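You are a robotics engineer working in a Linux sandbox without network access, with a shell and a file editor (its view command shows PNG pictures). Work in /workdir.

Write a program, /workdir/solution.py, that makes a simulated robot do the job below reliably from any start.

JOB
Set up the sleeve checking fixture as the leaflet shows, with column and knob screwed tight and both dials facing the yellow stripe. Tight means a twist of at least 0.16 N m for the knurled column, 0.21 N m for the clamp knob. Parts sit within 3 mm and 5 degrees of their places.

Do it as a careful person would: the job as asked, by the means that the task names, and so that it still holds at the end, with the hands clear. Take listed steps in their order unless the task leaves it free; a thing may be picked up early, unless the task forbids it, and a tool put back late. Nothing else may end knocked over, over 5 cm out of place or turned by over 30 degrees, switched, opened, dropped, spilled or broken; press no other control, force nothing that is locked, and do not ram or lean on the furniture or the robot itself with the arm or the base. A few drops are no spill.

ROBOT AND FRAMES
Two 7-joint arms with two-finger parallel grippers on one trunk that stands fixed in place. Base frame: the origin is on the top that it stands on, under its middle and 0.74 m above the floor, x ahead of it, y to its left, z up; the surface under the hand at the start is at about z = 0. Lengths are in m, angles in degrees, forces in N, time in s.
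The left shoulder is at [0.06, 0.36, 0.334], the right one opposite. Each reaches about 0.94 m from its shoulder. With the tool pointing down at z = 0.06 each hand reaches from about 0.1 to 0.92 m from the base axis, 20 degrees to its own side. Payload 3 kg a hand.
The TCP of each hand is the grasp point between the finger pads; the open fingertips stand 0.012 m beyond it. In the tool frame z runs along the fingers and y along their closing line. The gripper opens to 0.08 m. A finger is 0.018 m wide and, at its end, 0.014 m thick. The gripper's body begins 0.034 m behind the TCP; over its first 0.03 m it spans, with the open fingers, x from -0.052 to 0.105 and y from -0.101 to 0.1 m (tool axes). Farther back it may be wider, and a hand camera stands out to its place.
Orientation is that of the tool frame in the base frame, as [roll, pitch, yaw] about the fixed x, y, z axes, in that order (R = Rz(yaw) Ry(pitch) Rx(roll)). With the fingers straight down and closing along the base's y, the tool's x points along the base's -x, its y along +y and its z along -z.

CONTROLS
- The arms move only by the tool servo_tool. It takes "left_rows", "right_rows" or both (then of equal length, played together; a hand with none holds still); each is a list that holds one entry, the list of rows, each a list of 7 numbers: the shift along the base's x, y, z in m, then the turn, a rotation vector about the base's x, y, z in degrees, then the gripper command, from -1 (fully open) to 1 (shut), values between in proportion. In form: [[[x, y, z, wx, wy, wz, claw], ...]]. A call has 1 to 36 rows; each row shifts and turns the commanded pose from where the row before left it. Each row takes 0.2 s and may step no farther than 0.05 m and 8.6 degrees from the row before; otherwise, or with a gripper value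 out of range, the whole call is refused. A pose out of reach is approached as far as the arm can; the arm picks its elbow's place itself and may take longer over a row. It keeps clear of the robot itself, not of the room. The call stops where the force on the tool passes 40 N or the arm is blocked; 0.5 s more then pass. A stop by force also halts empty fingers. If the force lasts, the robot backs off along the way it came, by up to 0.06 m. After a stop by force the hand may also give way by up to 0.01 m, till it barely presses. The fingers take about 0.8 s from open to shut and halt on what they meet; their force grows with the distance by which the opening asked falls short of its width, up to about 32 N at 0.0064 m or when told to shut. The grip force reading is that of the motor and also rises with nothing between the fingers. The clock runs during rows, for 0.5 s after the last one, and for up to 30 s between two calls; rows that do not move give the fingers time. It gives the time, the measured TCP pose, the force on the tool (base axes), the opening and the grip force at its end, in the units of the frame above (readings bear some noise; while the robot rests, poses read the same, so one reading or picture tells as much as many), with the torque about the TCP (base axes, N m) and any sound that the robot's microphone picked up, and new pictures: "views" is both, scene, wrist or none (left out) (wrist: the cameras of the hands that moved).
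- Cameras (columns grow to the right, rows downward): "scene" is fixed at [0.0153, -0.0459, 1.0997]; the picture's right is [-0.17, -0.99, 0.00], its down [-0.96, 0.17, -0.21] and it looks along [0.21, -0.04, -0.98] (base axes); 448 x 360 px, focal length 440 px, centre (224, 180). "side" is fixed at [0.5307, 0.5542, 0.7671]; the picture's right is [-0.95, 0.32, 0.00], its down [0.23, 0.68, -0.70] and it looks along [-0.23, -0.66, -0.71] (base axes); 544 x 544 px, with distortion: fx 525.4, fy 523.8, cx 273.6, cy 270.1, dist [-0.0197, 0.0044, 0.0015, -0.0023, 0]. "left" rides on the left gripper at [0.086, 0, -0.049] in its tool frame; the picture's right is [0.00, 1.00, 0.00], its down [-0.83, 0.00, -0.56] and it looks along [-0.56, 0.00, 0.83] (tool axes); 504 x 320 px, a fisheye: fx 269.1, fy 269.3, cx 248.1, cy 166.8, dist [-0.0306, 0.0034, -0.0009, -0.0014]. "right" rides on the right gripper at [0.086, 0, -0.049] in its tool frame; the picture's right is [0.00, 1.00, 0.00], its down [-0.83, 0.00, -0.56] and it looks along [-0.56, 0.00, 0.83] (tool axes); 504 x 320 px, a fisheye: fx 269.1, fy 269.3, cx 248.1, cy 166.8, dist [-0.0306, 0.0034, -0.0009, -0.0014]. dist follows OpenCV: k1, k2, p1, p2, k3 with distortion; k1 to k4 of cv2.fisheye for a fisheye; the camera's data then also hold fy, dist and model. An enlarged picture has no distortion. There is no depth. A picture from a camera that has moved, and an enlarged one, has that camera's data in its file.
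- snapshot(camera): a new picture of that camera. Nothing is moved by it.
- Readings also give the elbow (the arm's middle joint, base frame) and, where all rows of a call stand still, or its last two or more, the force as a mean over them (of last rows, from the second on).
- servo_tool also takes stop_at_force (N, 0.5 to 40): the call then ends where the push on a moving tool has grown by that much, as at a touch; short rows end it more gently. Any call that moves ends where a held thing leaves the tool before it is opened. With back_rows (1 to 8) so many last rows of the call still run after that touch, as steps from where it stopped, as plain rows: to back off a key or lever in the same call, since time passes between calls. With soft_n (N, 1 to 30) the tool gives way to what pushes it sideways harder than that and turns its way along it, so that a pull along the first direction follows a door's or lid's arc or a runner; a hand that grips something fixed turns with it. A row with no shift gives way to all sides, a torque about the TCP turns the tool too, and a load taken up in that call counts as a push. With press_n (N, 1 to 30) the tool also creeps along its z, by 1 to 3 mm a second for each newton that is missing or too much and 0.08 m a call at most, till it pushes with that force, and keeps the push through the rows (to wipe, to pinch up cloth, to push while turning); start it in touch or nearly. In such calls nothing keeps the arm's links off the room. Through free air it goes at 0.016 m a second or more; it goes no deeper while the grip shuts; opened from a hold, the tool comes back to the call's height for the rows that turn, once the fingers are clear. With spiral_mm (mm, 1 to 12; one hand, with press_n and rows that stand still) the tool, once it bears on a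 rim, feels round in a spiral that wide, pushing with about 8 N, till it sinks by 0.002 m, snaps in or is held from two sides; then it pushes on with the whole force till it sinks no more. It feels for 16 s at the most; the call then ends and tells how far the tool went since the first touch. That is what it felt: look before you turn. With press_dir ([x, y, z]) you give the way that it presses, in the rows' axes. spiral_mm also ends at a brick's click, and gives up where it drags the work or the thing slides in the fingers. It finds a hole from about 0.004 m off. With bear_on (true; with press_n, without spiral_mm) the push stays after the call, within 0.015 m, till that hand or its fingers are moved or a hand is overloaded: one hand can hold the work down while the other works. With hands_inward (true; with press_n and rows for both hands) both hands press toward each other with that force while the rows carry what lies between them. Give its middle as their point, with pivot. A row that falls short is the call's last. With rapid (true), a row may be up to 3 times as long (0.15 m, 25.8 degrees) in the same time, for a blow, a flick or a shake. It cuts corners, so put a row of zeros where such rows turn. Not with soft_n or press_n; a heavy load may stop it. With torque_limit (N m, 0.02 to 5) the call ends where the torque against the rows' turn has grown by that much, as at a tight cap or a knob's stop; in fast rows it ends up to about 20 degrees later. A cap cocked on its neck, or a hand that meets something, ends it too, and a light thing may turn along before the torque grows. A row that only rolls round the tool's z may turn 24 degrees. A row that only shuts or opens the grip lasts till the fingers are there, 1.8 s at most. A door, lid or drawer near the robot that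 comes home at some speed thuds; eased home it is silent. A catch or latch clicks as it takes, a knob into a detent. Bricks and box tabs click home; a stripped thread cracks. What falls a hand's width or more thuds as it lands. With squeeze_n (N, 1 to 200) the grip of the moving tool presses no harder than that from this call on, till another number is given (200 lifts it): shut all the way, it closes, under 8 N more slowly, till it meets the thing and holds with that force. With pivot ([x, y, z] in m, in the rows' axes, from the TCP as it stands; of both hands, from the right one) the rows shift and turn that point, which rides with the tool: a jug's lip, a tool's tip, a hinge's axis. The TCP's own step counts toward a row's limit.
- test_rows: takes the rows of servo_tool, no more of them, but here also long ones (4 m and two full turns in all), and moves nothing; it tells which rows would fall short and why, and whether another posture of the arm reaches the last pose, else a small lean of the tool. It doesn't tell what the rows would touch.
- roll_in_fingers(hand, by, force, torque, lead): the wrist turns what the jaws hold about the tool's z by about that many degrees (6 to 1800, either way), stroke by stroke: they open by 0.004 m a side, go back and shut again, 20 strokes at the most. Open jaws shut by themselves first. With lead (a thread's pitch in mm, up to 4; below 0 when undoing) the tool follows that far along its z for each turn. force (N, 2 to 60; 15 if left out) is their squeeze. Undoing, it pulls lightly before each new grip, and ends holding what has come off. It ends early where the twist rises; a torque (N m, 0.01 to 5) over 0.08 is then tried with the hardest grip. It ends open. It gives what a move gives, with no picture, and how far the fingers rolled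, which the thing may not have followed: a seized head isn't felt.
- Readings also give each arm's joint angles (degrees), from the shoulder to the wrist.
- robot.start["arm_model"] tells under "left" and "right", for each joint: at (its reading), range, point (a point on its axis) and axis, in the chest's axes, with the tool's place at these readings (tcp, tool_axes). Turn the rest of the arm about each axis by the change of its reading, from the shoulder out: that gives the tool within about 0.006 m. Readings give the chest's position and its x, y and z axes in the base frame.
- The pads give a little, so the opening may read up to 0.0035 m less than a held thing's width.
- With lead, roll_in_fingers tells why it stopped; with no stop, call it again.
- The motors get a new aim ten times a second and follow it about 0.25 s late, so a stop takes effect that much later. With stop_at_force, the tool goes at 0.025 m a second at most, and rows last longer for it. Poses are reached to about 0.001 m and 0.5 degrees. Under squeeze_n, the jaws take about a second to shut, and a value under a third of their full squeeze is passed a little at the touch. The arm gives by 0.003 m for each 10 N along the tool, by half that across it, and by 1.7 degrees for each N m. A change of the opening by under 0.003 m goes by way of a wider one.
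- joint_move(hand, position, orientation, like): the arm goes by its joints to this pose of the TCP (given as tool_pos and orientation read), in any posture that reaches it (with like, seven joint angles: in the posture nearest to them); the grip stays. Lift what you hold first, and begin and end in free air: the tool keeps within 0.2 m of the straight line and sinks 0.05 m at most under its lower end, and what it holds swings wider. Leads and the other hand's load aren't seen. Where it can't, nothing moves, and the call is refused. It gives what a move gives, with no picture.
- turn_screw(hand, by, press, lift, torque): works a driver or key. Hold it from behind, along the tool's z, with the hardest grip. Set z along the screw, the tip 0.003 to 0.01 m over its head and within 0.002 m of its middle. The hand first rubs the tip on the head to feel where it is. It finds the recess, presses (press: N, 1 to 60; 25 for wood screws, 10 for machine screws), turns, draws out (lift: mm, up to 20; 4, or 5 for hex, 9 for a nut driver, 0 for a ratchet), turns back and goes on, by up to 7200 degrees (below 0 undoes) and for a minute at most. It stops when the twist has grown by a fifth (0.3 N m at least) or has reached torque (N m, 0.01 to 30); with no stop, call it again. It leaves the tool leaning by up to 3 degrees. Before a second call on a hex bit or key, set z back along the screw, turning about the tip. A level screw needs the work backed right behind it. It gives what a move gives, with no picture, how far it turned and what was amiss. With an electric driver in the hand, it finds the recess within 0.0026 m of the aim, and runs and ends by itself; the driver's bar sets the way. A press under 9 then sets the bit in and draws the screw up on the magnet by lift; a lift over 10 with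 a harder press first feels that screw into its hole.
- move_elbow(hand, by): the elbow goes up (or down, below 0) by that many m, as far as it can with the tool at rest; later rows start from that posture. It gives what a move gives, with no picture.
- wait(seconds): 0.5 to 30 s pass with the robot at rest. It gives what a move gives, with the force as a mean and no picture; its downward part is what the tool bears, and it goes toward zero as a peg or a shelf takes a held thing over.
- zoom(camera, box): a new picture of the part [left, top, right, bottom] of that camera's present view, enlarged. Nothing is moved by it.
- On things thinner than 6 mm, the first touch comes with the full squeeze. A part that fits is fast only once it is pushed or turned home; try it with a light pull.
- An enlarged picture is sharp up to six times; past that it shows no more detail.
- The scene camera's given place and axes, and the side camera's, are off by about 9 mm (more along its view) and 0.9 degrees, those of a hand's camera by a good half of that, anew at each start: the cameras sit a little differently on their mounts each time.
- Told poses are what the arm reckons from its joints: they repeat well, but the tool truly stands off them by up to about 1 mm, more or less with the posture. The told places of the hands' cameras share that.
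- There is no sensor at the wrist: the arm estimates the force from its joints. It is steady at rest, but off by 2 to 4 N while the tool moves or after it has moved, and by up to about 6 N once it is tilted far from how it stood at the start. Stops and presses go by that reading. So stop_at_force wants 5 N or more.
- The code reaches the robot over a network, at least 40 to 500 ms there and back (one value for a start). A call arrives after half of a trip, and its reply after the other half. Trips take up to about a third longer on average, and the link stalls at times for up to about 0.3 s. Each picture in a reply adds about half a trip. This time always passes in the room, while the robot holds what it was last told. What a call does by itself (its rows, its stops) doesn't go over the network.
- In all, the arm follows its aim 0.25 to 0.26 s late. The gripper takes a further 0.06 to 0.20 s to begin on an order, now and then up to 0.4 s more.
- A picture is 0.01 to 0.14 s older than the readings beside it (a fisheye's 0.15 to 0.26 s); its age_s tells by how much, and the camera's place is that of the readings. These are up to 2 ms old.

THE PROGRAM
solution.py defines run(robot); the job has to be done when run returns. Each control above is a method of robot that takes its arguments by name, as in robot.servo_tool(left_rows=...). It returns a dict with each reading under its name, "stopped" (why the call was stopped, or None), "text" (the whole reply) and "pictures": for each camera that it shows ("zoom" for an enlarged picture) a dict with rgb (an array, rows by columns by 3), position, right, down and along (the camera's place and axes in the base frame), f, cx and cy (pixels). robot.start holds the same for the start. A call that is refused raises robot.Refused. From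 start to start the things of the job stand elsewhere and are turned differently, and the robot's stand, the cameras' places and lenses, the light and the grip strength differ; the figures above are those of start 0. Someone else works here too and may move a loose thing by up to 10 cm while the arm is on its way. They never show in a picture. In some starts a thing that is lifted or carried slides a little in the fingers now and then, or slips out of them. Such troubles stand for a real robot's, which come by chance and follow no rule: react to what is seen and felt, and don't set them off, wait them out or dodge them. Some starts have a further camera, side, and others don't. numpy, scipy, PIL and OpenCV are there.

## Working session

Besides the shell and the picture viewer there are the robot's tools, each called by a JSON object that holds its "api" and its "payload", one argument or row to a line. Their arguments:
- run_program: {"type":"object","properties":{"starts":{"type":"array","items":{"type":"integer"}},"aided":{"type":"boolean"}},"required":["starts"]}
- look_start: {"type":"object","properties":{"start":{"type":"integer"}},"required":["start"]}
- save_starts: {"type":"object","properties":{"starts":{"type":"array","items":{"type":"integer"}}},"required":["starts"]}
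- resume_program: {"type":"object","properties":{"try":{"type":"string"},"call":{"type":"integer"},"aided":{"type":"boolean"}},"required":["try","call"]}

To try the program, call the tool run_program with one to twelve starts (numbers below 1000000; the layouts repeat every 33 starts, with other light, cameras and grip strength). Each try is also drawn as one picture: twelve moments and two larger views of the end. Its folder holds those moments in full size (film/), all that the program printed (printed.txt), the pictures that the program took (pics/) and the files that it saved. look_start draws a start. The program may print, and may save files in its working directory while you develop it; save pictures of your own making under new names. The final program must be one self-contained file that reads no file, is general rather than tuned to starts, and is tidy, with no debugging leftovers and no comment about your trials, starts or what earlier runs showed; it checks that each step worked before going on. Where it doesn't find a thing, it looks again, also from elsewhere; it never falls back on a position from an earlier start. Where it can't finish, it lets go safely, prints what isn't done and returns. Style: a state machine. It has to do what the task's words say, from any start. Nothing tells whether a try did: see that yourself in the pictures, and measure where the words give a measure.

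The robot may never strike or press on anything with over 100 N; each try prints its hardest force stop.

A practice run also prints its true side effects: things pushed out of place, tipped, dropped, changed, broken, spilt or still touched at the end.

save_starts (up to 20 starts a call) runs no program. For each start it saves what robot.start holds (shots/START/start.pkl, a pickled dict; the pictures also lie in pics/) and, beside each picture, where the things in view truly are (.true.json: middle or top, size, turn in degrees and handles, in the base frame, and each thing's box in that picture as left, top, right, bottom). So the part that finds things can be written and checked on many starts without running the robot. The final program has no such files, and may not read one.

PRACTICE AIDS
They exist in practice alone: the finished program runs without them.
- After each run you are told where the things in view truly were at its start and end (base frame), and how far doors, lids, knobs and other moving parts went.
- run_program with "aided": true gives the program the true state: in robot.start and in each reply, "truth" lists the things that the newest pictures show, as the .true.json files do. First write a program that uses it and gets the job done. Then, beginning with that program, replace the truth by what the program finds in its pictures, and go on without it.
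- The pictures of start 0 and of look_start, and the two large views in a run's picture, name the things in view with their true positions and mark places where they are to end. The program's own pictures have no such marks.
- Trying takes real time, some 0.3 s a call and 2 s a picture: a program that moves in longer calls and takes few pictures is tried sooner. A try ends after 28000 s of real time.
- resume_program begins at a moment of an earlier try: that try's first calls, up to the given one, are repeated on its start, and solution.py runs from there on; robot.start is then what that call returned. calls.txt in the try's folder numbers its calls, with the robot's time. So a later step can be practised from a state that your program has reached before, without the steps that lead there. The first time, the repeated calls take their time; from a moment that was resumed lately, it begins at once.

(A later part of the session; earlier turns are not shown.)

View /workdir/tmp/o.png

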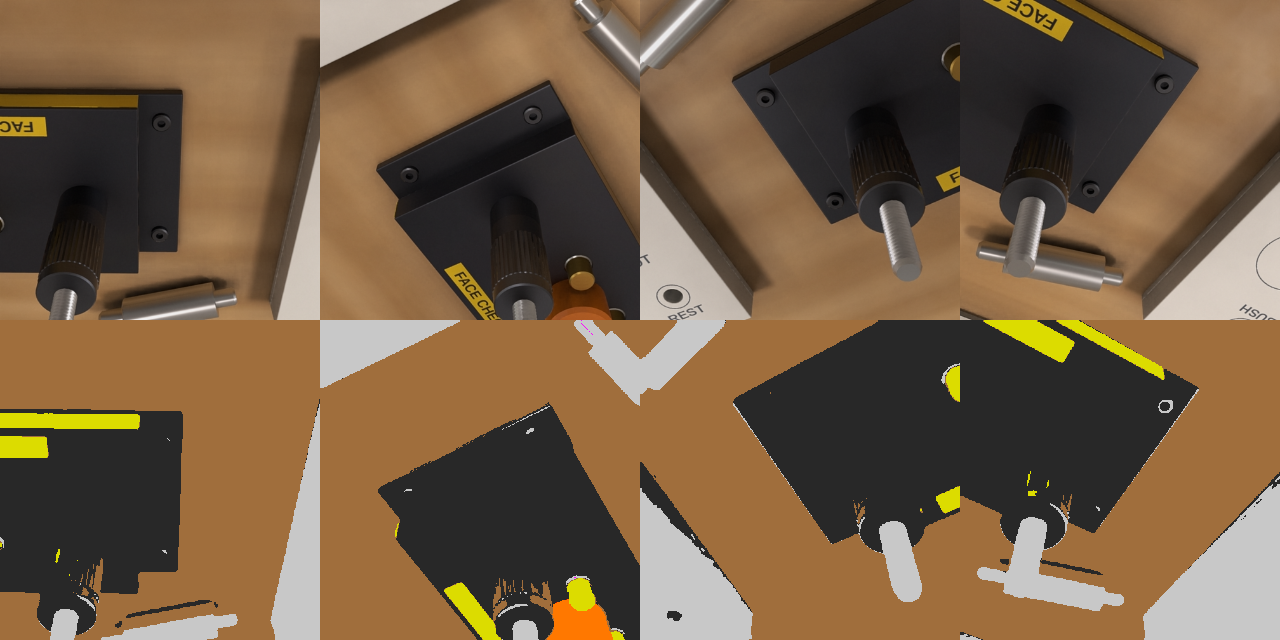

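```bash
cd /workdir && ls && wc -l src/*.py && cat build.sh && cat devdrop.py
```

```text
__pycache__
bak
build.sh
devdrop.py
devhooks.py
devlib.py
devonly.py
dryall.sh
dv.py
ed.py
exp.py
fake.py
lg.sh
mont.py
old
pics
rep.py
runs
shots
solution.py
src
start0
t1.py
t2.py
t3.py
t4.py
t5.py
tmp
    99 src/a_head.py
   219 src/b_shapes.py
   109 src/bb_parts.py
   133 src/c_arm.py
   322 src/d_vision.py
   242 src/f_hand.py
   207 src/g_cell.py
   370 src/h_find.py
   135 src/i_survey.py
   462 src/j_plan.py
   518 src/k_job.py
  2816 total
#!/bin/bash
# build.sh dev|drop|final
cd /workdir
if [ "$1" = final ]; then cat src/*.py | grep -v '#dev$' > solution.py; elif [ "$1" = drop ]; then cat src/*.py devhooks.py devdrop.py > solution.py; else cat src/*.py devhooks.py > solution.py; fi
python3 -m py_compile solution.py && wc -l solution.py
_swing=Hand.swing; _DR={'n':0,'rng':None}
def _sw(s,q):
    if _DR['rng'] is None: _DR['rng']=np.random.default_rng(int(abs(s.lens[0])*1e4)%100000)
    r=_DR['rng']
    if s.held is not None and _DR['n']<3 and r.random()<0.14:
        part=s.posture+r.uniform(0.4,1.0)*(q-s.posture)
        if s.arm.chain(part[None])[2][0][2,3]<0.24 and _swing(s,part):
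            _DR['n']+=1; log('   DROP',s.held.kind,apply(s.tool@s.hold,s.held.shape.middle).round(3))
            s.robot.servo_tool(**{s.name+'_rows':[[[0,0,0,0,0,0,-1.0]]*4]})
            s.set_opening(0.0)
            s.play([np.zeros(6)]*3)
    return _swing(s,q)
Hand.swing=_sw
```

```bash
cd /workdir && cp -r src bak/src_1030 && cat src/a_head.py src/b_shapes.py src/bb_parts.py
```

```text
"""Sets up the sleeve checking fixture with a two-armed robot."""
import itertools
from contextlib import suppress
from dataclasses import dataclass, field
from enum import Enum, auto
from functools import cache, cached_property

import cv2
import numpy as np
from scipy.optimize import least_squares
from scipy.spatial.transform import Rotation

MM = 0.001
X, Y, Z = np.eye(3)


# ---------------------------------------------------------------- poses

def dot(a, b):
    return np.einsum("...i,...i->...", a, b)


def unit(v):
    v = np.asarray(v, float)
    return v / (np.sqrt(dot(v, v))[..., None] + 1e-12)


def turn(axis, degrees):
    return Rotation.from_rotvec(unit(axis) * np.radians(degrees)).as_matrix()


def pose(position=(0, 0, 0), rotation=None):
    T = np.eye(4)
    T[:3, 3] = position
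    if rotation is not None:
        T[:3, :3] = rotation
    return T


def inverse(T):
    return pose(-T[:3, :3].T @ T[:3, 3], T[:3, :3].T)


def apply(T, points):
    return np.asarray(points) @ T[:3, :3].T + T[:3, 3]


def apply_all(poses, vectors, shift=True):
    return vectors @ poses[:, :3, :3].transpose(0, 2, 1) + (poses[:, None, :3, 3] if shift else 0)


def shifted(T, by):
    return pose(T[:3, 3] + by, T[:3, :3])


def axes(z, x):
    """The rotation with this z axis whose x axis is nearest to x."""
    z = unit(z)
    y = unit(np.cross(z, x))
    return np.column_stack([np.cross(y, z), y, z])


def aligning(a, b):
    """The smallest rotation that takes direction a to direction b."""
    return turn(np.cross(a, b) + 1e-12 * Y, angle(a, b))


def angle(a, b):
    return float(np.degrees(np.arccos(np.clip(unit(a) @ unit(b), -1, 1))))


def heading(degrees):
    return np.array([np.cos(np.radians(degrees)), np.sin(np.radians(degrees)), 0.0])


def rotation_vector(R):
    return Rotation.from_matrix(R).as_rotvec()


def nudge(step):
    """The pose of a small step: three shifts, then a rotation vector."""
    return pose(step[:3], Rotation.from_rotvec(step[3:]).as_matrix())


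def distance(a, b):
    return float(np.linalg.norm(np.asarray(a) - np.asarray(b)))


def lean(T):
    """How many degrees the pose's z axis is off the vertical, either way up."""
    return min(angle(T[:3, 2], Z), angle(T[:3, 2], -Z))


def upright(T):
    return pose(T[:3, 3], aligning(T[:3, 2], Z) @ T[:3, :3])


SPINS = np.array([pose(rotation=turn(Z, degrees)) for degrees in range(0, 360, 15)])


# ---------------------------------------------------------------- shapes

@dataclass
class Solid:
    """A box, or a cylinder about its z axis. half holds its half sizes, bores the x, y and radius of its holes."""
    pose: np.ndarray
    half: np.ndarray
    round: bool = False
    bores: tuple = ()

    def moved(self, T):
        return Solid(T @ self.pose, self.half, self.round, self.bores)

    def local(self, points):
        """The x, y and z of the points in the solid's frame."""
        points = np.asarray(points, float)
        turned_back = self.pose[:3, :3].T @ (points - self.pose[:3, 3]).reshape(-1, 3).T
        return turned_back.reshape(3, *points.shape[:-1])

    def gap(self, points):
        """Signed distance of the points from the surface."""
        x, y, z = np.abs(self.local(points))
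        if self.round:
            x, y = np.sqrt(x * x + y * y), 0.0
        x, y, z = x - self.half[0], y - self.half[1], z - self.half[2]
        outside = np.sqrt(np.maximum(x, 0) ** 2 + np.maximum(y, 0) ** 2 + np.maximum(z, 0) ** 2)
        return outside + np.minimum(np.maximum(np.maximum(x, y), z), 0)

    def hides(self, points, eye, slack=0.3 * MM):
        """Whether the solid stands between each point and the eye."""
        starts, half = self.local(points), self.half - slack
        ways = [end - start + 1e-12 for start, end in zip(starts, self.local(eye))]
        first, last = 0.0, 1.0
        for k in (2,) if self.round else (0, 1, 2):
            middle, reach = -starts[k] / ways[k], half[k] / np.abs(ways[k])
            first, last = np.maximum(first, middle - reach), np.minimum(last, middle + reach)
        if self.round:
            (x, y, _), (dx, dy, _) = starts, ways
            length = dx * dx + dy * dy
            middle = -(x * dx + y * dy) / length
            reach = np.sqrt(np.maximum(middle ** 2 - (x * x + y * y - half[0] ** 2) / length, 0))
            first, last = np.maximum(first, middle - reach), np.minimum(last, middle + reach)
        return first < last

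    def conceals(self, points, eye):
        """Whether each point lies behind the solid or down a bore; nothing can hide in the material itself."""
        x, y, _ = self.local(points)
        free = self.gap(points) > 0
        for at_x, at_y, radius in self.bores:
            free |= np.hypot(x - at_x, y - at_y) < radius + 1.5 * MM
        return free & self.hides(points, eye)

    def skin(self, spacing):
        """Points spread over the surface."""
        ticks = [np.linspace(-h, h, int(np.ceil(2 * h / spacing)) + 1) for h in self.half]
        if self.round:
            points = []
            for r in ticks[0][ticks[0] >= -1e-9]:
                around = np.linspace(0, 2 * np.pi, int(2 * np.pi * r / spacing) + 6, endpoint=False)
                for z in (ticks[2] if r > self.half[0] - 1e-9 else ticks[2][[0, -1]]):
                    points.append(np.column_stack([r * np.cos(around), r * np.sin(around), 0 * around + z]))
            return apply(self.pose, np.vstack(points))
        grid = np.stack(np.meshgrid(*ticks), axis=-1).reshape(-1, 3)
        return apply(self.pose, grid[(np.abs(grid) > self.half - 1e-9).any(axis=1)])


def box(xs, ys, zs):
    """The box between these limits in mm."""
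    limits = np.sort(np.array([xs, ys, zs], float), axis=1) * MM
    return Solid(pose(limits.mean(axis=1)), (limits[:, 1] - limits[:, 0]) / 2)


def cylinder(radius, zs, at=(0, 0)):
    """The upright cylinder of these measures in mm."""
    solid = box((at[0] - radius, at[0] + radius), (at[1] - radius, at[1] + radius), zs)
    solid.round = True
    return solid


def rod(start, end, radius):
    """The cylinder round a line, reaching a little beyond its ends."""
    half = distance(start, end) / 2 + 0.7 * radius
    return Solid(pose((start + end) / 2, aligning(Z, end - start)), np.array([radius, radius, half]), True)


def clearance(solids, points, radii=0.0, reach=0.05):
    """The least gap, up to reach, between the solids and balls; the last axis but one counts the balls."""
    gaps = np.full(points.shape[:-1], reach)
    flat = points.reshape(-1, 3)
    low, high = flat.min(axis=0), flat.max(axis=0)
    for solid in solids:
        extent = np.abs(solid.pose[:3, :3]) @ solid.half + reach + np.max(radii)
        if (solid.pose[:3, 3] + extent > low).all() and (solid.pose[:3, 3] - extent < high).all():
            gaps = np.minimum(gaps, solid.gap(points) - radii)
    return gaps.min(axis=-1)


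class Shape:
    """What a thing looks like and the room it takes up; built from measures in mm.

    An edge sample is a point, its direction, the normals of the two faces that meet there and
    the weight it has when both faces are seen. A patch is a point on a face with its colour.
    The spine is a stretch of the z axis inside a shiny rod, which shows glints rather than an outline.
    """

    def __init__(self, spacing=2.0, spine=()):
        self.spacing, self.spine = spacing, np.outer(spine, MM * Z)
        self.solids, self.edge_list, self.patch_list = [], [], []

    def add_edges(self, frame, points, directions, one, other, weight):
        points = np.asarray(points, float)
        vectors = [np.broadcast_to(v, points.shape) @ frame[:3, :3].T for v in (directions, one, other)]
        self.edge_list.append(np.column_stack([apply(frame, points * MM), *vectors, np.full(len(points), weight)]))

    def add_patches(self, frame, points, normals, colour):
        if colour:
            normals = np.broadcast_to(normals, np.shape(points)) @ frame[:3, :3].T
            self.patch_list.append((apply(frame, np.asarray(points) * MM), normals, colour))

    def spokes(self, radius):
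        around = np.linspace(0, 2 * np.pi, max(12, int(2 * np.pi * radius / self.spacing)), endpoint=False)
        return np.column_stack([np.cos(around), np.sin(around), 0 * around])

    def circle(self, radius, centre, weight=1.0, normal=Z):
        """A circle drawn on, or a hole in, a level face."""
        out = self.spokes(radius)
        self.add_edges(np.eye(4), out * radius + centre, np.cross(Z, out), normal, normal, weight)
        return self

    def bore(self, radius, at):
        """A hole down into the shape's first block."""
        block = self.solids[0]
        block.bores += ((*(MM * np.array(at) - block.pose[:2, 3]), MM * radius),)

    def line(self, start, end, one=Z, other=Z, weight=1.0):
        count = max(2, int(distance(start, end) / self.spacing))
        points = np.linspace(start, end, count + 2)[1:-1]
        self.add_edges(np.eye(4), points, unit(np.subtract(end, start)), one, other, weight)
        return self

    def outline(self, corners, normal=Z, weight=1.0):
        """A polygon drawn on a face."""
        for start, end in zip(corners, corners[1:] + corners[:1]):
            self.line(start, end, normal, normal, weight)
        return self

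    def block(self, xs, ys, zs, colour=None, crease=0.5):
        self.solids.append(box(xs, ys, zs))
        limits = np.array([xs, ys, zs], float)
        for along in range(3):
            a, b = (along + 1) % 3, (along + 2) % 3
            for i, j in itertools.product((0, 1), repeat=2):
                ends = limits.T.copy()
                ends[:, a], ends[:, b] = limits[a, i], limits[b, j]
                self.line(*ends, np.eye(3)[a] * (2 * i - 1), np.eye(3)[b] * (2 * j - 1), crease)
        grid = np.meshgrid(np.linspace(*xs, 14)[1:-1], np.linspace(*ys, 8)[1:-1])
        for level, normal in zip(zs, (-Z, Z)):
            self.add_patches(np.eye(4), np.column_stack([grid[0].ravel(), grid[1].ravel(), np.full(72, level)]),
                             normal, colour)
        return self

    def lathe(self, profile, solids, frame=np.eye(4), crease=0.5):
        """A turned body. The profile goes (radius, height, colour from here on) outward, up and inward."""
        self.solids += [cylinder(r, (low, high)).moved(frame) for r, low, high in solids]
        corners = np.array([corner[:2] for corner in profile], float)
        steps = np.diff(corners, axis=0)
        normals = unit(np.column_stack([steps[:, 1], -steps[:, 0]]))
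        for k, (radius, height) in enumerate(corners):
            if radius > 0:
                out = self.spokes(radius)
                one, other = (normals[np.clip(i, 0, len(normals) - 1)] for i in (k - 1, k))
                self.add_edges(frame, out * radius + Z * height, np.cross(Z, out), out * one[0] + Z * one[1],
                               out * other[0] + Z * other[1], crease)
        for corner, step, normal, entry in zip(corners, steps, normals, profile):
            count = int(np.linalg.norm(step) / self.spacing)
            for radius, height in corner + step * ((np.arange(count) + 0.5) / max(count, 1))[:, None]:
                out = self.spokes(radius / 2)
                self.add_patches(frame, out * radius + Z * height, out * normal[0] + Z * normal[1],
                                 entry[2] if len(entry) > 2 else None)
                if normal[0] > 0.99:
                    out = np.array([heading(a) for a in range(0, 360, 10)])
                    self.add_edges(frame, out * radius + Z * height, Z, out @ turn(Z, 5), out @ turn(Z, -5), 0)
        return self

    def done(self):
        random = np.random.default_rng(0)
        edges = random.permutation(np.vstack(self.edge_list))
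        self.points, self.directions, self.one, self.other = np.split(edges[:, :12], 4, axis=1)
        self.crease = edges[:, 12]
        self.patches = {}
        for colour in {entry[2] for entry in self.patch_list}:
            chosen = [entry for entry in self.patch_list if entry[2] == colour]
            points, normals = (np.vstack([entry[k] for entry in chosen]) for k in (0, 1))
            some = random.random(len(points)) < 120 / sum(len(entry[0]) for entry in self.patch_list)
            self.patches[colour] = points[some], normals[some]
        self.middle = (self.points.min(axis=0) + self.points.max(axis=0)) / 2
        self.radius = np.linalg.norm(self.points - self.middle, axis=1).max()
        self.loose = self.radius < 0.1
        self.skin = np.vstack([solid.skin(max(4 * MM, self.radius / 12)) for solid in self.solids])
        self.balls = self.covering_balls()
        return self

    def covering_balls(self):
        sizes = np.ptp(self.skin, axis=0)
        ordered = self.skin[np.argsort(self.skin[:, sizes.argmax()])]
        pieces = np.array_split(ordered, int(round(sizes.max() / np.median(sizes))))
        middles = [(piece.min(axis=0) + piece.max(axis=0)) / 2 for piece in pieces]
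        return np.array([[*middle, np.linalg.norm(piece - middle, axis=1).max()]
                         for piece, middle in zip(pieces, middles)])

    def placed(self, T):
        return [solid.moved(T) for solid in self.solids]

    def hides_own(self, points, eye):
        hidden = np.zeros(points.shape[:-1], bool)
        for solid in self.solids:
            hidden |= solid.hides(points, eye) & (solid.gap(points) > -0.8 * MM)
        return hidden


# ---------------------------------------------------------------- the things of the job, in mm

BASE_TOP = 22
BASE_HOLES = {"rest": [(-28, 0), (14, 24.25), (14, -24.25)], "centre": (0, 0), "pillar": (0, -76), "stud": (0, 76)}
LABEL = (-53.7, -42.3), (-60.3, 60.3)
YELLOW_PATCHES = [box((-56, -40), (-63, 63), (21, 23)), box((-60, -56), (-107, 107), (0, 22))]
PIN_BLOCK_TOP = 19
PIN_BLOCK_HOLES = [("pillar", 5, 50, 13), ("spigot", 5, -50, 22), ("bush", 68, 40, 13), ("bush", 68, -40, 13),
                   ("button", -55, 62, 10), ("button", -55, 0, 10), ("button", -55, -62, 10)]
BUSH_SPACING = 26.5
DIAL_CENTRE = 64
LEAFLET_PANEL = 80.3
LEAFLET_SLOPE = pose((-96 * MM, 0, 3 * MM), turn(Y, -60))


def rectangle(xs, ys, z):
    return [(xs[0], ys[0], z), (xs[1], ys[0], z), (xs[1], ys[1], z), (xs[0], ys[1], z)]


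def base_shape():
    """The stripe is on the -x side."""
    shape = Shape().block((-57.7, 50.3), (-105, 105), (0, BASE_TOP), crease=0.1)
    shape.solids += [box((-57.7, 50.3), (-128, 128), (0, 6)), cylinder(5, (0, 36), BASE_HOLES["stud"])]
    shape.solids += [cylinder(5, (0, 11), (x, y)) for x in (-42, 34) for y in (-118, 118)]
    for hole in (*BASE_HOLES["rest"], BASE_HOLES["centre"], BASE_HOLES["pillar"]):
        shape.circle(7.4, (*hole, BASE_TOP)).bore(5.3, hole)
    return shape.outline(rectangle(*LABEL, BASE_TOP)).done()


def pin_block_shape():
    shape = Shape(3).block((-92, 92), (-95, 95), (0, PIN_BLOCK_TOP), crease=0.2)
    for kind, x, y, ring in PIN_BLOCK_HOLES:
        radius = 7.3 if kind == "bush" else 5.7
        shape.circle(ring, (x, y, PIN_BLOCK_TOP)).circle(radius, (x, y, PIN_BLOCK_TOP)).bore(radius, (x, y))
    return shape.done()


def parts_board_shape():
    shape = Shape(3).block((-122, 122), (-120, 120), (0, 8), crease=0.2).block((71, 103), (-75, 75), (8, 48))
    for y in (75, -45):
        shape.block((-112, -72), (y - 5, y + 5), (8, 18))
    for x, y, z, radius in ((3, 0, 8, 31), (-2, 85, 8, 16), (10, -85.5, 8, 20), (-44, -85.5, 8, 16),
                            (87, 42, 48, 4.5), (87, -42, 48, 4.5)):
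        shape.circle(radius, (x, y, z))
    return shape.done()


def leaflet_shape():
    """A sheet that leans away from the robot, with its grid of panels."""
    sheet = Shape(5).outline(rectangle((0, 297), (-210, 210), 0)).outline(rectangle((7.5, 269), (-200, 200), 0))
    for x in (95, 183):
        sheet.line((x, -200, 0), (x, 200, 0))
    for y in LEAFLET_PANEL * np.array([-1.5, -0.5, 0.5, 1.5]):
        sheet.line((95, y, 0), (269, y, 0))
    shape = Shape()
    for edges in sheet.edge_list:
        shape.add_edges(LEAFLET_SLOPE, edges[:, :3] / MM, edges[:, 3:6], Z, Z, 1.0)
    shape.solids = [box((0, 302), (-214, 214), (-150, 3)).moved(LEAFLET_SLOPE), box((-97, 97), (-210, 210), (0, 4))]
    return shape.done()


def bridge_shape():
    shape = Shape().block((-14, 14), (-92, 92), (0, 12), "blue", crease=0.3)
    for y, radius in ((76, 5.5), (BUSH_SPACING, 7.1)):
        for side, (z, normal) in itertools.product((-1, 1), ((0, -Z), (12, Z))):
            shape.circle(radius, (0, side * y, z), normal=normal)
    return shape.done()


def dial_shape():
    """The stem runs up the z axis from the tip, and the face looks along -x."""
    shape = Shape(1.5, range(2, 37, 2))
    shape.lathe([(1, 0), (2, 1), (2, 13), (4, 14), (4, 37), (6.5, 37), (6.5, 43)],
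                [(2, 0, 13), (4, 13, 37), (6.5, 37, 44)])
    shape.lathe([(3.5, 85), (3.5, 91.5), (0, 92)], [(3.5, 84, 92)])
    return shape.lathe([(0, -9, "shiny"), (19.5, -9), (20.5, -8), (20.5, 3), (22, 3, "dark"), (22, 9, "dark"),
                        (19.3, 9, "light"), (0, 9)], [(20.5, -9, 9), (22, 3, 9)],
                       pose(Z * DIAL_CENTRE * MM, turn(Y, -90)), 0.3).done()


def knob_shape():
    shape = Shape(1.5).circle(5, (0, 0, 0), 4, -Z)
    return shape.lathe([(5, 0, "red"), (15, 0, "red"), (17, 1.3, "red"), (17, 16.3, "red"), (14, 19.3), (0, 19.3)],
                       [(16.5, 0, 19)]).done()


def turned(profile, solids, spacing=1.5):
    return Shape(spacing).lathe(profile, solids).done()


SHAPES = {
    "base": base_shape(), "pin block": pin_block_shape(), "parts board": parts_board_shape(),
    "leaflet": leaflet_shape(), "bridge": bridge_shape(), "dial": dial_shape(), "knob": knob_shape(),
    "button": turned([(0, 0), (3.8, 0), (5, 1.2), (5, 13), (7, 13, "brass"), (7, 23.2), (6.2, 24, "brass"), (0, 24)],
                     [(5, 0, 24), (7, 13, 24)], 1.0),
    "spigot": turned([(0, 0), (3.8, 0), (5, 1.2), (5, 13, "orange"), (18.8, 13, "orange"), (18.8, 32),
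                      (16.8, 34, "orange"), (0, 34)], [(5, 0, 34), (18.6, 13, 34)]),
    "column": turned([(5, 0, "dark"), (13, 0, "dark"), (13, 58, "dark"), (5, 58), (5, 88), (4, 89, "grey"), (0, 89)],
                     [(13, 0, 58), (5, 58, 89)]),
    "pillar": turned([(0, 0), (5, 0), (5, 13), (10, 13), (10, 71, "grey"), (4.9, 71), (4.9, 85), (3.1, 88, "grey"),
                      (0, 88)], [(5, 0, 13), (10, 13, 71), (4.9, 71, 88)]),
    "sleeve": turned([(19, 0), (28, 0), (28, 18.5, "green"), (28, 24), (28, 30, "grey"), (25, 30), (25, 24.6, "grey"),
                      (19.2, 17.7), (19, 0)], [(28, 0, 30)]),
    "washer": turned([(5.3, 0), (13, 0), (13, 7.4), (12.4, 8, "grey"), (5.6, 8), (5.3, 0)], [(13, 0, 8)], 1.2),
    "bush": turned([(4.3, 0, "brass"), (6.8, 0, "brass"), (6.8, 11, "brass"), (10, 11, "brass"), (10, 19.4),
                    (9.4, 20, "brass"), (5.2, 20), (4.3, 19), (4.3, 0)], [(6.8, 0, 20), (10, 11, 20)], 1.0),
}
```

```bash
cd /workdir && cat src/d_vision.py
```

```text
# ---------------------------------------------------------------- pictures

DIRECTIONS = 8
VIEW_ERROR = 1.0 * MM
WOOD, PALE, DARK, BRASS, ORANGE, RED, BLUE, GREEN, GLARE = range(9)
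COLOURS = {"light": [PALE, WOOD], "dark": [DARK], "grey": [PALE, DARK], "shiny": [PALE, DARK, WOOD], "brass": [BRASS],
           "orange": [ORANGE], "red": [RED], "blue": [BLUE], "green": [GREEN]}


def camera_pose(data):
    return pose(data["position"], axes(data["along"], data["right"]))


def tints(rgb):
    """Red over green, green over blue, and brightness, as logarithms."""
    r, g, b = cv2.split(np.log(cv2.GaussianBlur(rgb.astype(np.float32), (0, 0), 1.2) + 8))
    return cv2.merge([r - g, g - b, (r + g + b) / 3])


@dataclass(eq=False)
class Calibration:
    """How a camera truly sits on its mount, how far its arm stands off its readings, and how wood looks to it."""
    mount_fix: np.ndarray = field(default_factory=lambda: np.eye(4))
    offset: np.ndarray = field(default_factory=lambda: np.zeros(3))
    wood: np.ndarray = field(default_factory=lambda: np.array([0.28, 0.35, 4.7]))

    def learn_wood(self, pictures):
        """Whatever the camera's colour cast, the wood has the warmest of the tints that fill much of the pictures."""
        samples = np.vstack([tints(picture.rgb)[::16, ::16].reshape(-1, 3) for picture in pictures])

        def like(tint, window):
            return samples[(np.abs(samples - tint)[:, :2] < window).all(axis=1)]

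        probes = samples[::len(samples) // 300]
        counts = np.array([len(like(probe, 0.05)) for probe in probes])
        self.wood = max(probes[counts > 0.3 * counts.max()], key=lambda tint: tint[0] + tint[1])
        for window in (0.1, 0.07, 0.07):
            self.wood = np.median(like(self.wood, window), axis=0)


class Picture:
    """An enlarged picture of a hand camera. Its blockers are the parts of the robot at that moment."""

    def __init__(self, data, calibration, blockers=()):
        self.rgb = np.asarray(data["rgb"])
        self.f, self.centre = data["f"], np.array([data["cx"], data["cy"]]) - 0.5
        self.size = np.array(self.rgb.shape[1::-1])
        self.told, self.calibration = camera_pose(data), calibration
        self.blockers = [solid for solid in blockers if solid.gap(self.told[:3, 3]) > 20 * MM]
        self.correction, self.doubt = np.zeros(3), VIEW_ERROR
        self.find_edges()

    @property
    def camera(self):
        return shifted(self.told @ self.calibration.mount_fix, self.calibration.offset + self.correction)

    @property
    def eye(self):
        return self.camera[:3, 3]

    @cached_property
    def colours(self):
        """The colour class of each pixel, judged against the wood."""
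        u, v, light = cv2.split(tints(self.rgb) - self.calibration.wood.astype(np.float32))
        rules = [((u < -0.5) & (v < -0.55), BLUE), ((u > 0.28) & (v < 0.2), RED), ((u < -0.33) & (v > -0.17), GREEN),
                 ((v > 0.16) & (u - 0.2 * v > 0.11), ORANGE), (v - np.maximum(u, -0.1) > 0.15, BRASS),
                 (self.rgb.max(axis=2) > 250, GLARE), ((u + v > -0.24) & (light > -0.8), WOOD), (light < -0.25, DARK)]
        return np.select(*zip(*rules), PALE).astype(np.uint8)

    def project(self, points):
        """Pixels and depths of points."""
        camera = self.camera
        p = (points - camera[:3, 3]) @ camera[:3, :3]
        depth = np.maximum(p[..., 2], 1e-3)
        return self.f * p[..., :2] / depth[..., None] + self.centre, depth

    def inside(self, pixels, border=3):
        column, row = pixels[..., 0], pixels[..., 1]
        return (column >= border) & (row >= border) & (column < self.size[0] - border) & (row < self.size[1] - border)

    def index(self, pixels):
        at = np.clip(np.rint(pixels), 0, self.size - 1).astype(int)
        return at[..., 1], at[..., 0]

    def on_level(self, pixels, height):
        """Where the rays through these pixels meet a level plane."""
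        flat = (np.asarray(pixels, float) - self.centre) / self.f
        rays = np.concatenate([flat, np.ones_like(flat[..., :1])], axis=-1) @ self.camera[:3, :3].T
        return self.eye + rays * ((height - self.eye[2]) / np.minimum(rays[..., 2:], -0.05))

    def shows(self, points, blockers=()):
        """Which points lie in the picture with nothing in front of them."""
        shown = self.inside(self.project(points)[0])
        if shown.any():
            near = points[shown]
            centre = near.mean(axis=0)
            radius = np.linalg.norm(near - centre, axis=1).max()
            hidden = np.zeros(len(near), bool)
            for solid in in_the_way([*self.blockers, *blockers], centre, radius, self.eye):
                hidden |= solid.conceals(near, self.eye)
            shown[shown] = ~hidden
        return shown

    def find_edges(self):
        """Finds thin edges and tables, for each pixel and direction, the nearest of them."""
        r, g, b = cv2.split(cv2.GaussianBlur(self.rgb.astype(np.float32), (0, 0), 1.1))
        channels = cv2.merge([(r + g + b) / 3, 1.3 * (r - g), g - b])
        light = cv2.GaussianBlur(channels[..., 0], (0, 0), 7) + 25
        dx, dy = (cv2.Sobel(channels, cv2.CV_32F, i, 1 - i, scale=1 / 8) for i in (1, 0))
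        xx, yy, xy = (dx * dx).sum(axis=2), (dy * dy).sum(axis=2), (dx * dy).sum(axis=2)
        across = 0.5 * np.arctan2(2 * xy, xx - yy)
        strength = np.sqrt((xx + yy + np.hypot(xx - yy, 2 * xy)) / 2) / light
        cols, rows = np.meshgrid(*(np.arange(n, dtype=np.float32) for n in self.size))
        c, s = np.cos(across), np.sin(across)
        before, after = (cv2.remap(strength, cols + k * c, rows + k * s, cv2.INTER_LINEAR) for k in (-1, 1))
        ridge = (strength >= before) & (strength > after) & (strength > max(0.009, 3.2 * np.median(strength)))
        _, labels, stats, _ = cv2.connectedComponentsWithStats(ridge.astype(np.uint8))
        ridge &= stats[labels, cv2.CC_STAT_AREA] >= 5
        offset = 0.5 * (before - after)[ridge] / (before + after - 2 * strength)[ridge]
        self.edge_normals = np.column_stack([c[ridge], s[ridge]])
        self.edges = np.column_stack([cols[ridge], rows[ridge]]) + offset[:, None] * self.edge_normals
        self.edge_table = np.vstack([[-1e4, -1e4], self.edges])
        self.claimed = np.zeros(len(self.edge_table), bool)
        self.nearest = np.zeros((DIRECTIONS, *ridge.shape), np.uint16)
        for k in range(DIRECTIONS):
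            alike = ridge & (np.cos(2 * (across - k * np.pi / DIRECTIONS)) > 0.68)
            if alike.any():
                _, labels = cv2.distanceTransformWithLabels((~alike).astype(np.uint8), cv2.DIST_L2, 3,
                                                            labelType=cv2.DIST_LABEL_PIXEL)
                self.nearest[k] = np.r_[0, np.flatnonzero(alike[ridge]) + 1][labels]

    def claim(self, shape, T):
        """Marks the edges that this thing accounts for, so that they aren't taken for a loose part."""
        if self.inside(self.project(apply(T, shape.points))[0]).sum() < 20:
            return
        fit = Fit(shape, [T], [self], spread=FIXED, samples=400).refine(2, 1)
        points, directions, weight = (values[0] for values in fit.edges_in(0, len(shape.points)))
        lines = np.zeros(self.rgb.shape[:2], np.uint8)
        ends = points[weight > 0, None] + 1.7 * MM * directions[weight > 0, None] * [[-1], [1]]
        pixels, depth = self.project(apply(fit.as_seen(0)[0], ends))
        if len(pixels):
            cv2.polylines(lines, np.rint(pixels).astype(np.int32), False, 1, int(2 + MM * self.f / depth.mean()))
            self.claimed[1:] |= lines[self.index(self.edges)] > 0

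    def match(self, points, directions, loose):
        """For model edges, in m: how far the nearest like edge is, its offset across, and that offset's direction."""
        R = self.camera[:3, :3]
        pixels, depth = self.project(points)
        flat = (pixels - self.centre) / self.f
        d = directions @ R
        normal = unit((d[..., :2] - flat * d[..., 2:])[..., ::-1] * [-1, 1])
        k = np.rint(np.arctan2(normal[..., 1], normal[..., 0]) * DIRECTIONS / np.pi).astype(int) % DIRECTIONS
        nearest = self.nearest[(k, *self.index(pixels))]
        miss = self.edge_table[nearest * ~(loose & self.claimed[nearest])] - pixels
        across = dot(miss, normal)
        away = np.maximum(np.abs(across), np.sqrt(dot(miss, miss)) - 0.7)
        slope = np.concatenate([normal, -dot(normal, flat)[..., None]], axis=-1)
        return away * np.maximum(depth, 0.06) / self.f, across * depth / self.f, slope @ R.T


def in_the_way(solids, centre, radius, eye):
    """The solids that may come between the eye and a ball."""
    if not solids:
        return []
    line = np.linspace(centre, eye, 16)
    reach = np.linspace(radius, 0, 16) + distance(centre, eye) / 30
    middles = np.array([solid.pose[:3, 3] for solid in solids])
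    sizes = np.linalg.norm([solid.half for solid in solids], axis=1)
    close = (np.linalg.norm(middles[:, None] - line, axis=2) < reach + sizes[:, None]).any(axis=1)
    return [solid for solid, near in zip(solids, close) if near and (solid.gap(line) < reach).any()]


# ---------------------------------------------------------------- fitting shapes to pictures

EDGE_ERROR = 0.14 * MM
FREE = (20, 20, 8, 30, 30, 30)
LEVEL = (20, 20, 0.02, 0.01, 0.01, 30)
FIXED = (0.02, 0.02, 0.02, 0.01, 0.01, 0.01)
FAINT_FIT, GOOD_FIT, FAIR_FIT, CLEAR_FIT = 0.3, 0.4, 0.48, 0.6


class Fit:
    """Draws many guesses of a shape's pose onto the pictures' edges at once.

    spread tells how far the truth may lie from a guess, in mm and degrees along and about the axes
    of frame. Each picture may be off as a whole by a little; that shift is fitted too.
    """

    colour_credit = 0.2

    def __init__(self, shape, guesses, pictures, blockers=(), spread=FREE, frame=np.eye(3), samples=120):
        self.shape, self.pictures, self.blockers, self.samples = shape, list(pictures), list(blockers), samples
        self.guesses = np.array(guesses)
        self.poses = self.guesses.copy()
        self.shifts = np.zeros((len(self.poses), len(self.pictures), 3))
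        spread = np.r_[np.multiply(spread[:3], MM), np.radians(spread[3:])]
        both = np.kron(np.eye(2), frame)
        self.trust = both @ np.diag(spread ** -2.0) @ both.T

    def middles(self, poses):
        return poses[:, :3, :3] @ self.shape.middle + poses[:, :3, 3]

    def as_seen(self, k):
        poses = self.poses.copy()
        poses[:, :3, 3] += self.shifts[:, k]
        return poses

    def local_eye(self, k):
        return np.einsum("hji,hj->hi", self.poses[:, :3, :3], self.pictures[k].eye - self.poses[:, :3, 3])

    def edges_in(self, k, count):
        """Edge samples that picture k should show of each pose, and their weights; all of them would sum to 1."""
        shape, eye = self.shape, self.local_eye(k)
        one, other = (eye @ n.T > dot(shape.points, n) for n in (shape.one, shape.other))
        weight = np.where(one != other, 1.0, one * shape.crease)
        chosen = np.argsort(weight == 0, axis=1, kind="stable")[:, :min(count, (weight > 0).sum(axis=1).max() + 1)]
        weight, points = np.take_along_axis(weight, chosen, axis=1), shape.points[chosen]
        weight[shape.hides_own(points, eye[:, None])] = 0
        weight /= weight.sum(axis=1, keepdims=True) + 1e-9
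        return points, shape.directions[chosen], weight * self.pictures[k].shows(apply_all(self.as_seen(k), points),
                                                                                 self.blockers)

    def match(self, k, points, directions):
        world = apply_all(self.as_seen(k), points)
        return world, *self.pictures[k].match(world, apply_all(self.poses, directions, False), self.shape.loose)

    def pixel_size(self, k):
        return np.linalg.norm(self.middles(self.poses) - self.pictures[k].eye, axis=1)[:, None] / self.pictures[k].f

    def refine(self, *reaches):
        """reaches are the distances in mm over which edges pull, stage by stage."""
        for reach in reaches:
            samples = [self.edges_in(k, self.samples) for k in range(len(self.pictures))]
            for _ in range(3):
                self.step(samples, reach * MM)
        return self

    def step(self, samples, reach):
        middles = self.middles(self.poses)
        back = np.hstack([self.middles(self.guesses) - middles,
                          rotation_vector(self.guesses[:, :3, :3] @ self.poses[:, :3, :3].transpose(0, 2, 1))])
        damping = np.diag(np.r_[np.ones(3), np.full(3, self.shape.radius ** 2)]) * 0.3 / reach ** 2
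        A, b = np.tile(self.trust + damping, (len(middles), 1, 1)), back @ self.trust
        eliminated = []
        for k, (points, directions, weight) in enumerate(samples):
            world, away, across, slope = self.match(k, points, directions)
            J = np.concatenate([slope, np.cross(world - middles[:, None], slope)], axis=-1)
            weight = weight / (1 + away ** 2 / (reach ** 2 + self.pixel_size(k) ** 2)) ** 2 / EDGE_ERROR ** 2
            H = (J * weight[..., None]).transpose(0, 2, 1) @ J
            g = np.einsum("hnk,hn->hk", J, weight * across)
            firmness = self.pictures[k].doubt ** -2
            give = np.linalg.inv(H[:, :3, :3] + firmness * np.eye(3))
            own = (give @ (g[:, :3] - firmness * self.shifts[:, k])[..., None])[..., 0]
            A += H - H[:, :, :3] @ give @ H[:, :3]
            b += g - (H[:, :, :3] @ own[..., None])[..., 0]
            eliminated.append((own, give @ H[:, :3]))
        step = np.linalg.solve(A, b[..., None])
        for k, (own, coupling) in enumerate(eliminated):
            self.shifts[:, k] += own - (coupling @ step)[..., 0]
        self.poses[:, :3, :3] = Rotation.from_rotvec(step[:, 3:, 0]).as_matrix() @ self.poses[:, :3, :3]
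        self.poses[:, :3, 3] = middles + step[:, :3, 0] - self.poses[:, :3, :3] @ self.shape.middle

    def edge_scores(self, slack=2.5 * MM):
        """For each pose: the share of its visible edges that is found, and how many whole views that rests on."""
        found, seen = np.zeros((2, len(self.poses)))
        for k in range(len(self.pictures)):
            points, directions, weight = self.edges_in(k, 2 * self.samples)
            away = self.match(k, points, directions)[1]
            close = np.exp(-0.5 * away ** 2 / (self.pixel_size(k) ** 2 + (0.2 * MM) ** 2))
            found += (weight * close).sum(axis=1) / (1 + (np.linalg.norm(self.shifts[:, k], axis=1) / slack) ** 4)
            seen += weight.sum(axis=1)
        return found / (seen + 0.15), seen

    def colour_scores(self):
        """For each pose: the share of its visible faces that has the right colour."""
        right, seen = np.full((2, len(self.poses)), 1e-3)
        for k, picture in enumerate(self.pictures):
            eye = self.local_eye(k)[:, None]
            for colour, (points, normals) in self.shape.patches.items():
                facing = dot(unit(eye - points), normals)
                local = np.broadcast_to(points, (len(eye), *points.shape))
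                world = apply_all(self.as_seen(k), local)
                classes = picture.colours[picture.index(picture.project(world)[0])]
                weight = facing * ((facing > 0.3) & ~self.shape.hides_own(local, eye) & (classes != GLARE)
                                   & picture.shows(world, self.blockers))
                right += (weight * np.isin(classes, COLOURS[colour])).sum(axis=1)
                seen += weight.sum(axis=1)
        return right / seen

    def spine_scores(self):
        """For each pose: the share of its visible spine along which some edge runs."""
        found, seen = np.ones((2, len(self.poses)))
        points = np.tile(self.shape.spine, (len(self.poses), 1, 1))
        for k, picture in enumerate(self.pictures if points.size else ()):
            world, away, _, _ = self.match(k, points, np.broadcast_to(Z, points.shape))
            shown = picture.shows(world, self.blockers) & ~self.shape.hides_own(points, self.local_eye(k)[:, None])
            found += (shown & (away < 2.5 * MM)).sum(axis=1)
            seen += shown.sum(axis=1)
        return found / seen

    def scores(self, slack=2.5 * MM):
        """How well the pictures bear out each pose; one upside down or sunk into the table is less likely."""
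        on_its_head = self.poses[:, 2, 2] < -0.7
        lowest = (self.poses[:, 2, :3] @ self.shape.points[:200].T).min(axis=1) + self.poses[:, 2, 3]
        return (self.edge_scores(slack)[0] * np.minimum(1.0, self.colour_credit + self.colour_scores())
                * (0.7 + 0.3 * self.spine_scores()) * (1 - 0.1 * on_its_head)
                * np.interp(lowest, [-25 * MM, -8 * MM], [0.5, 1.0]))

    def keep(self, count, slack=2.5 * MM):
        """Keeps the best poses, best first."""
        self.score = self.scores(slack)
        best = np.argsort(-self.score)[:count]
        self.guesses, self.poses, self.shifts, self.score = (
            values[best] for values in (self.guesses, self.poses, self.shifts, self.score))
        return self


class CloseFit(Fit):
    """A fit of a thing whose place is already known; seen from close by, gloss may hide much of its colour."""
    colour_credit = 0.55
```

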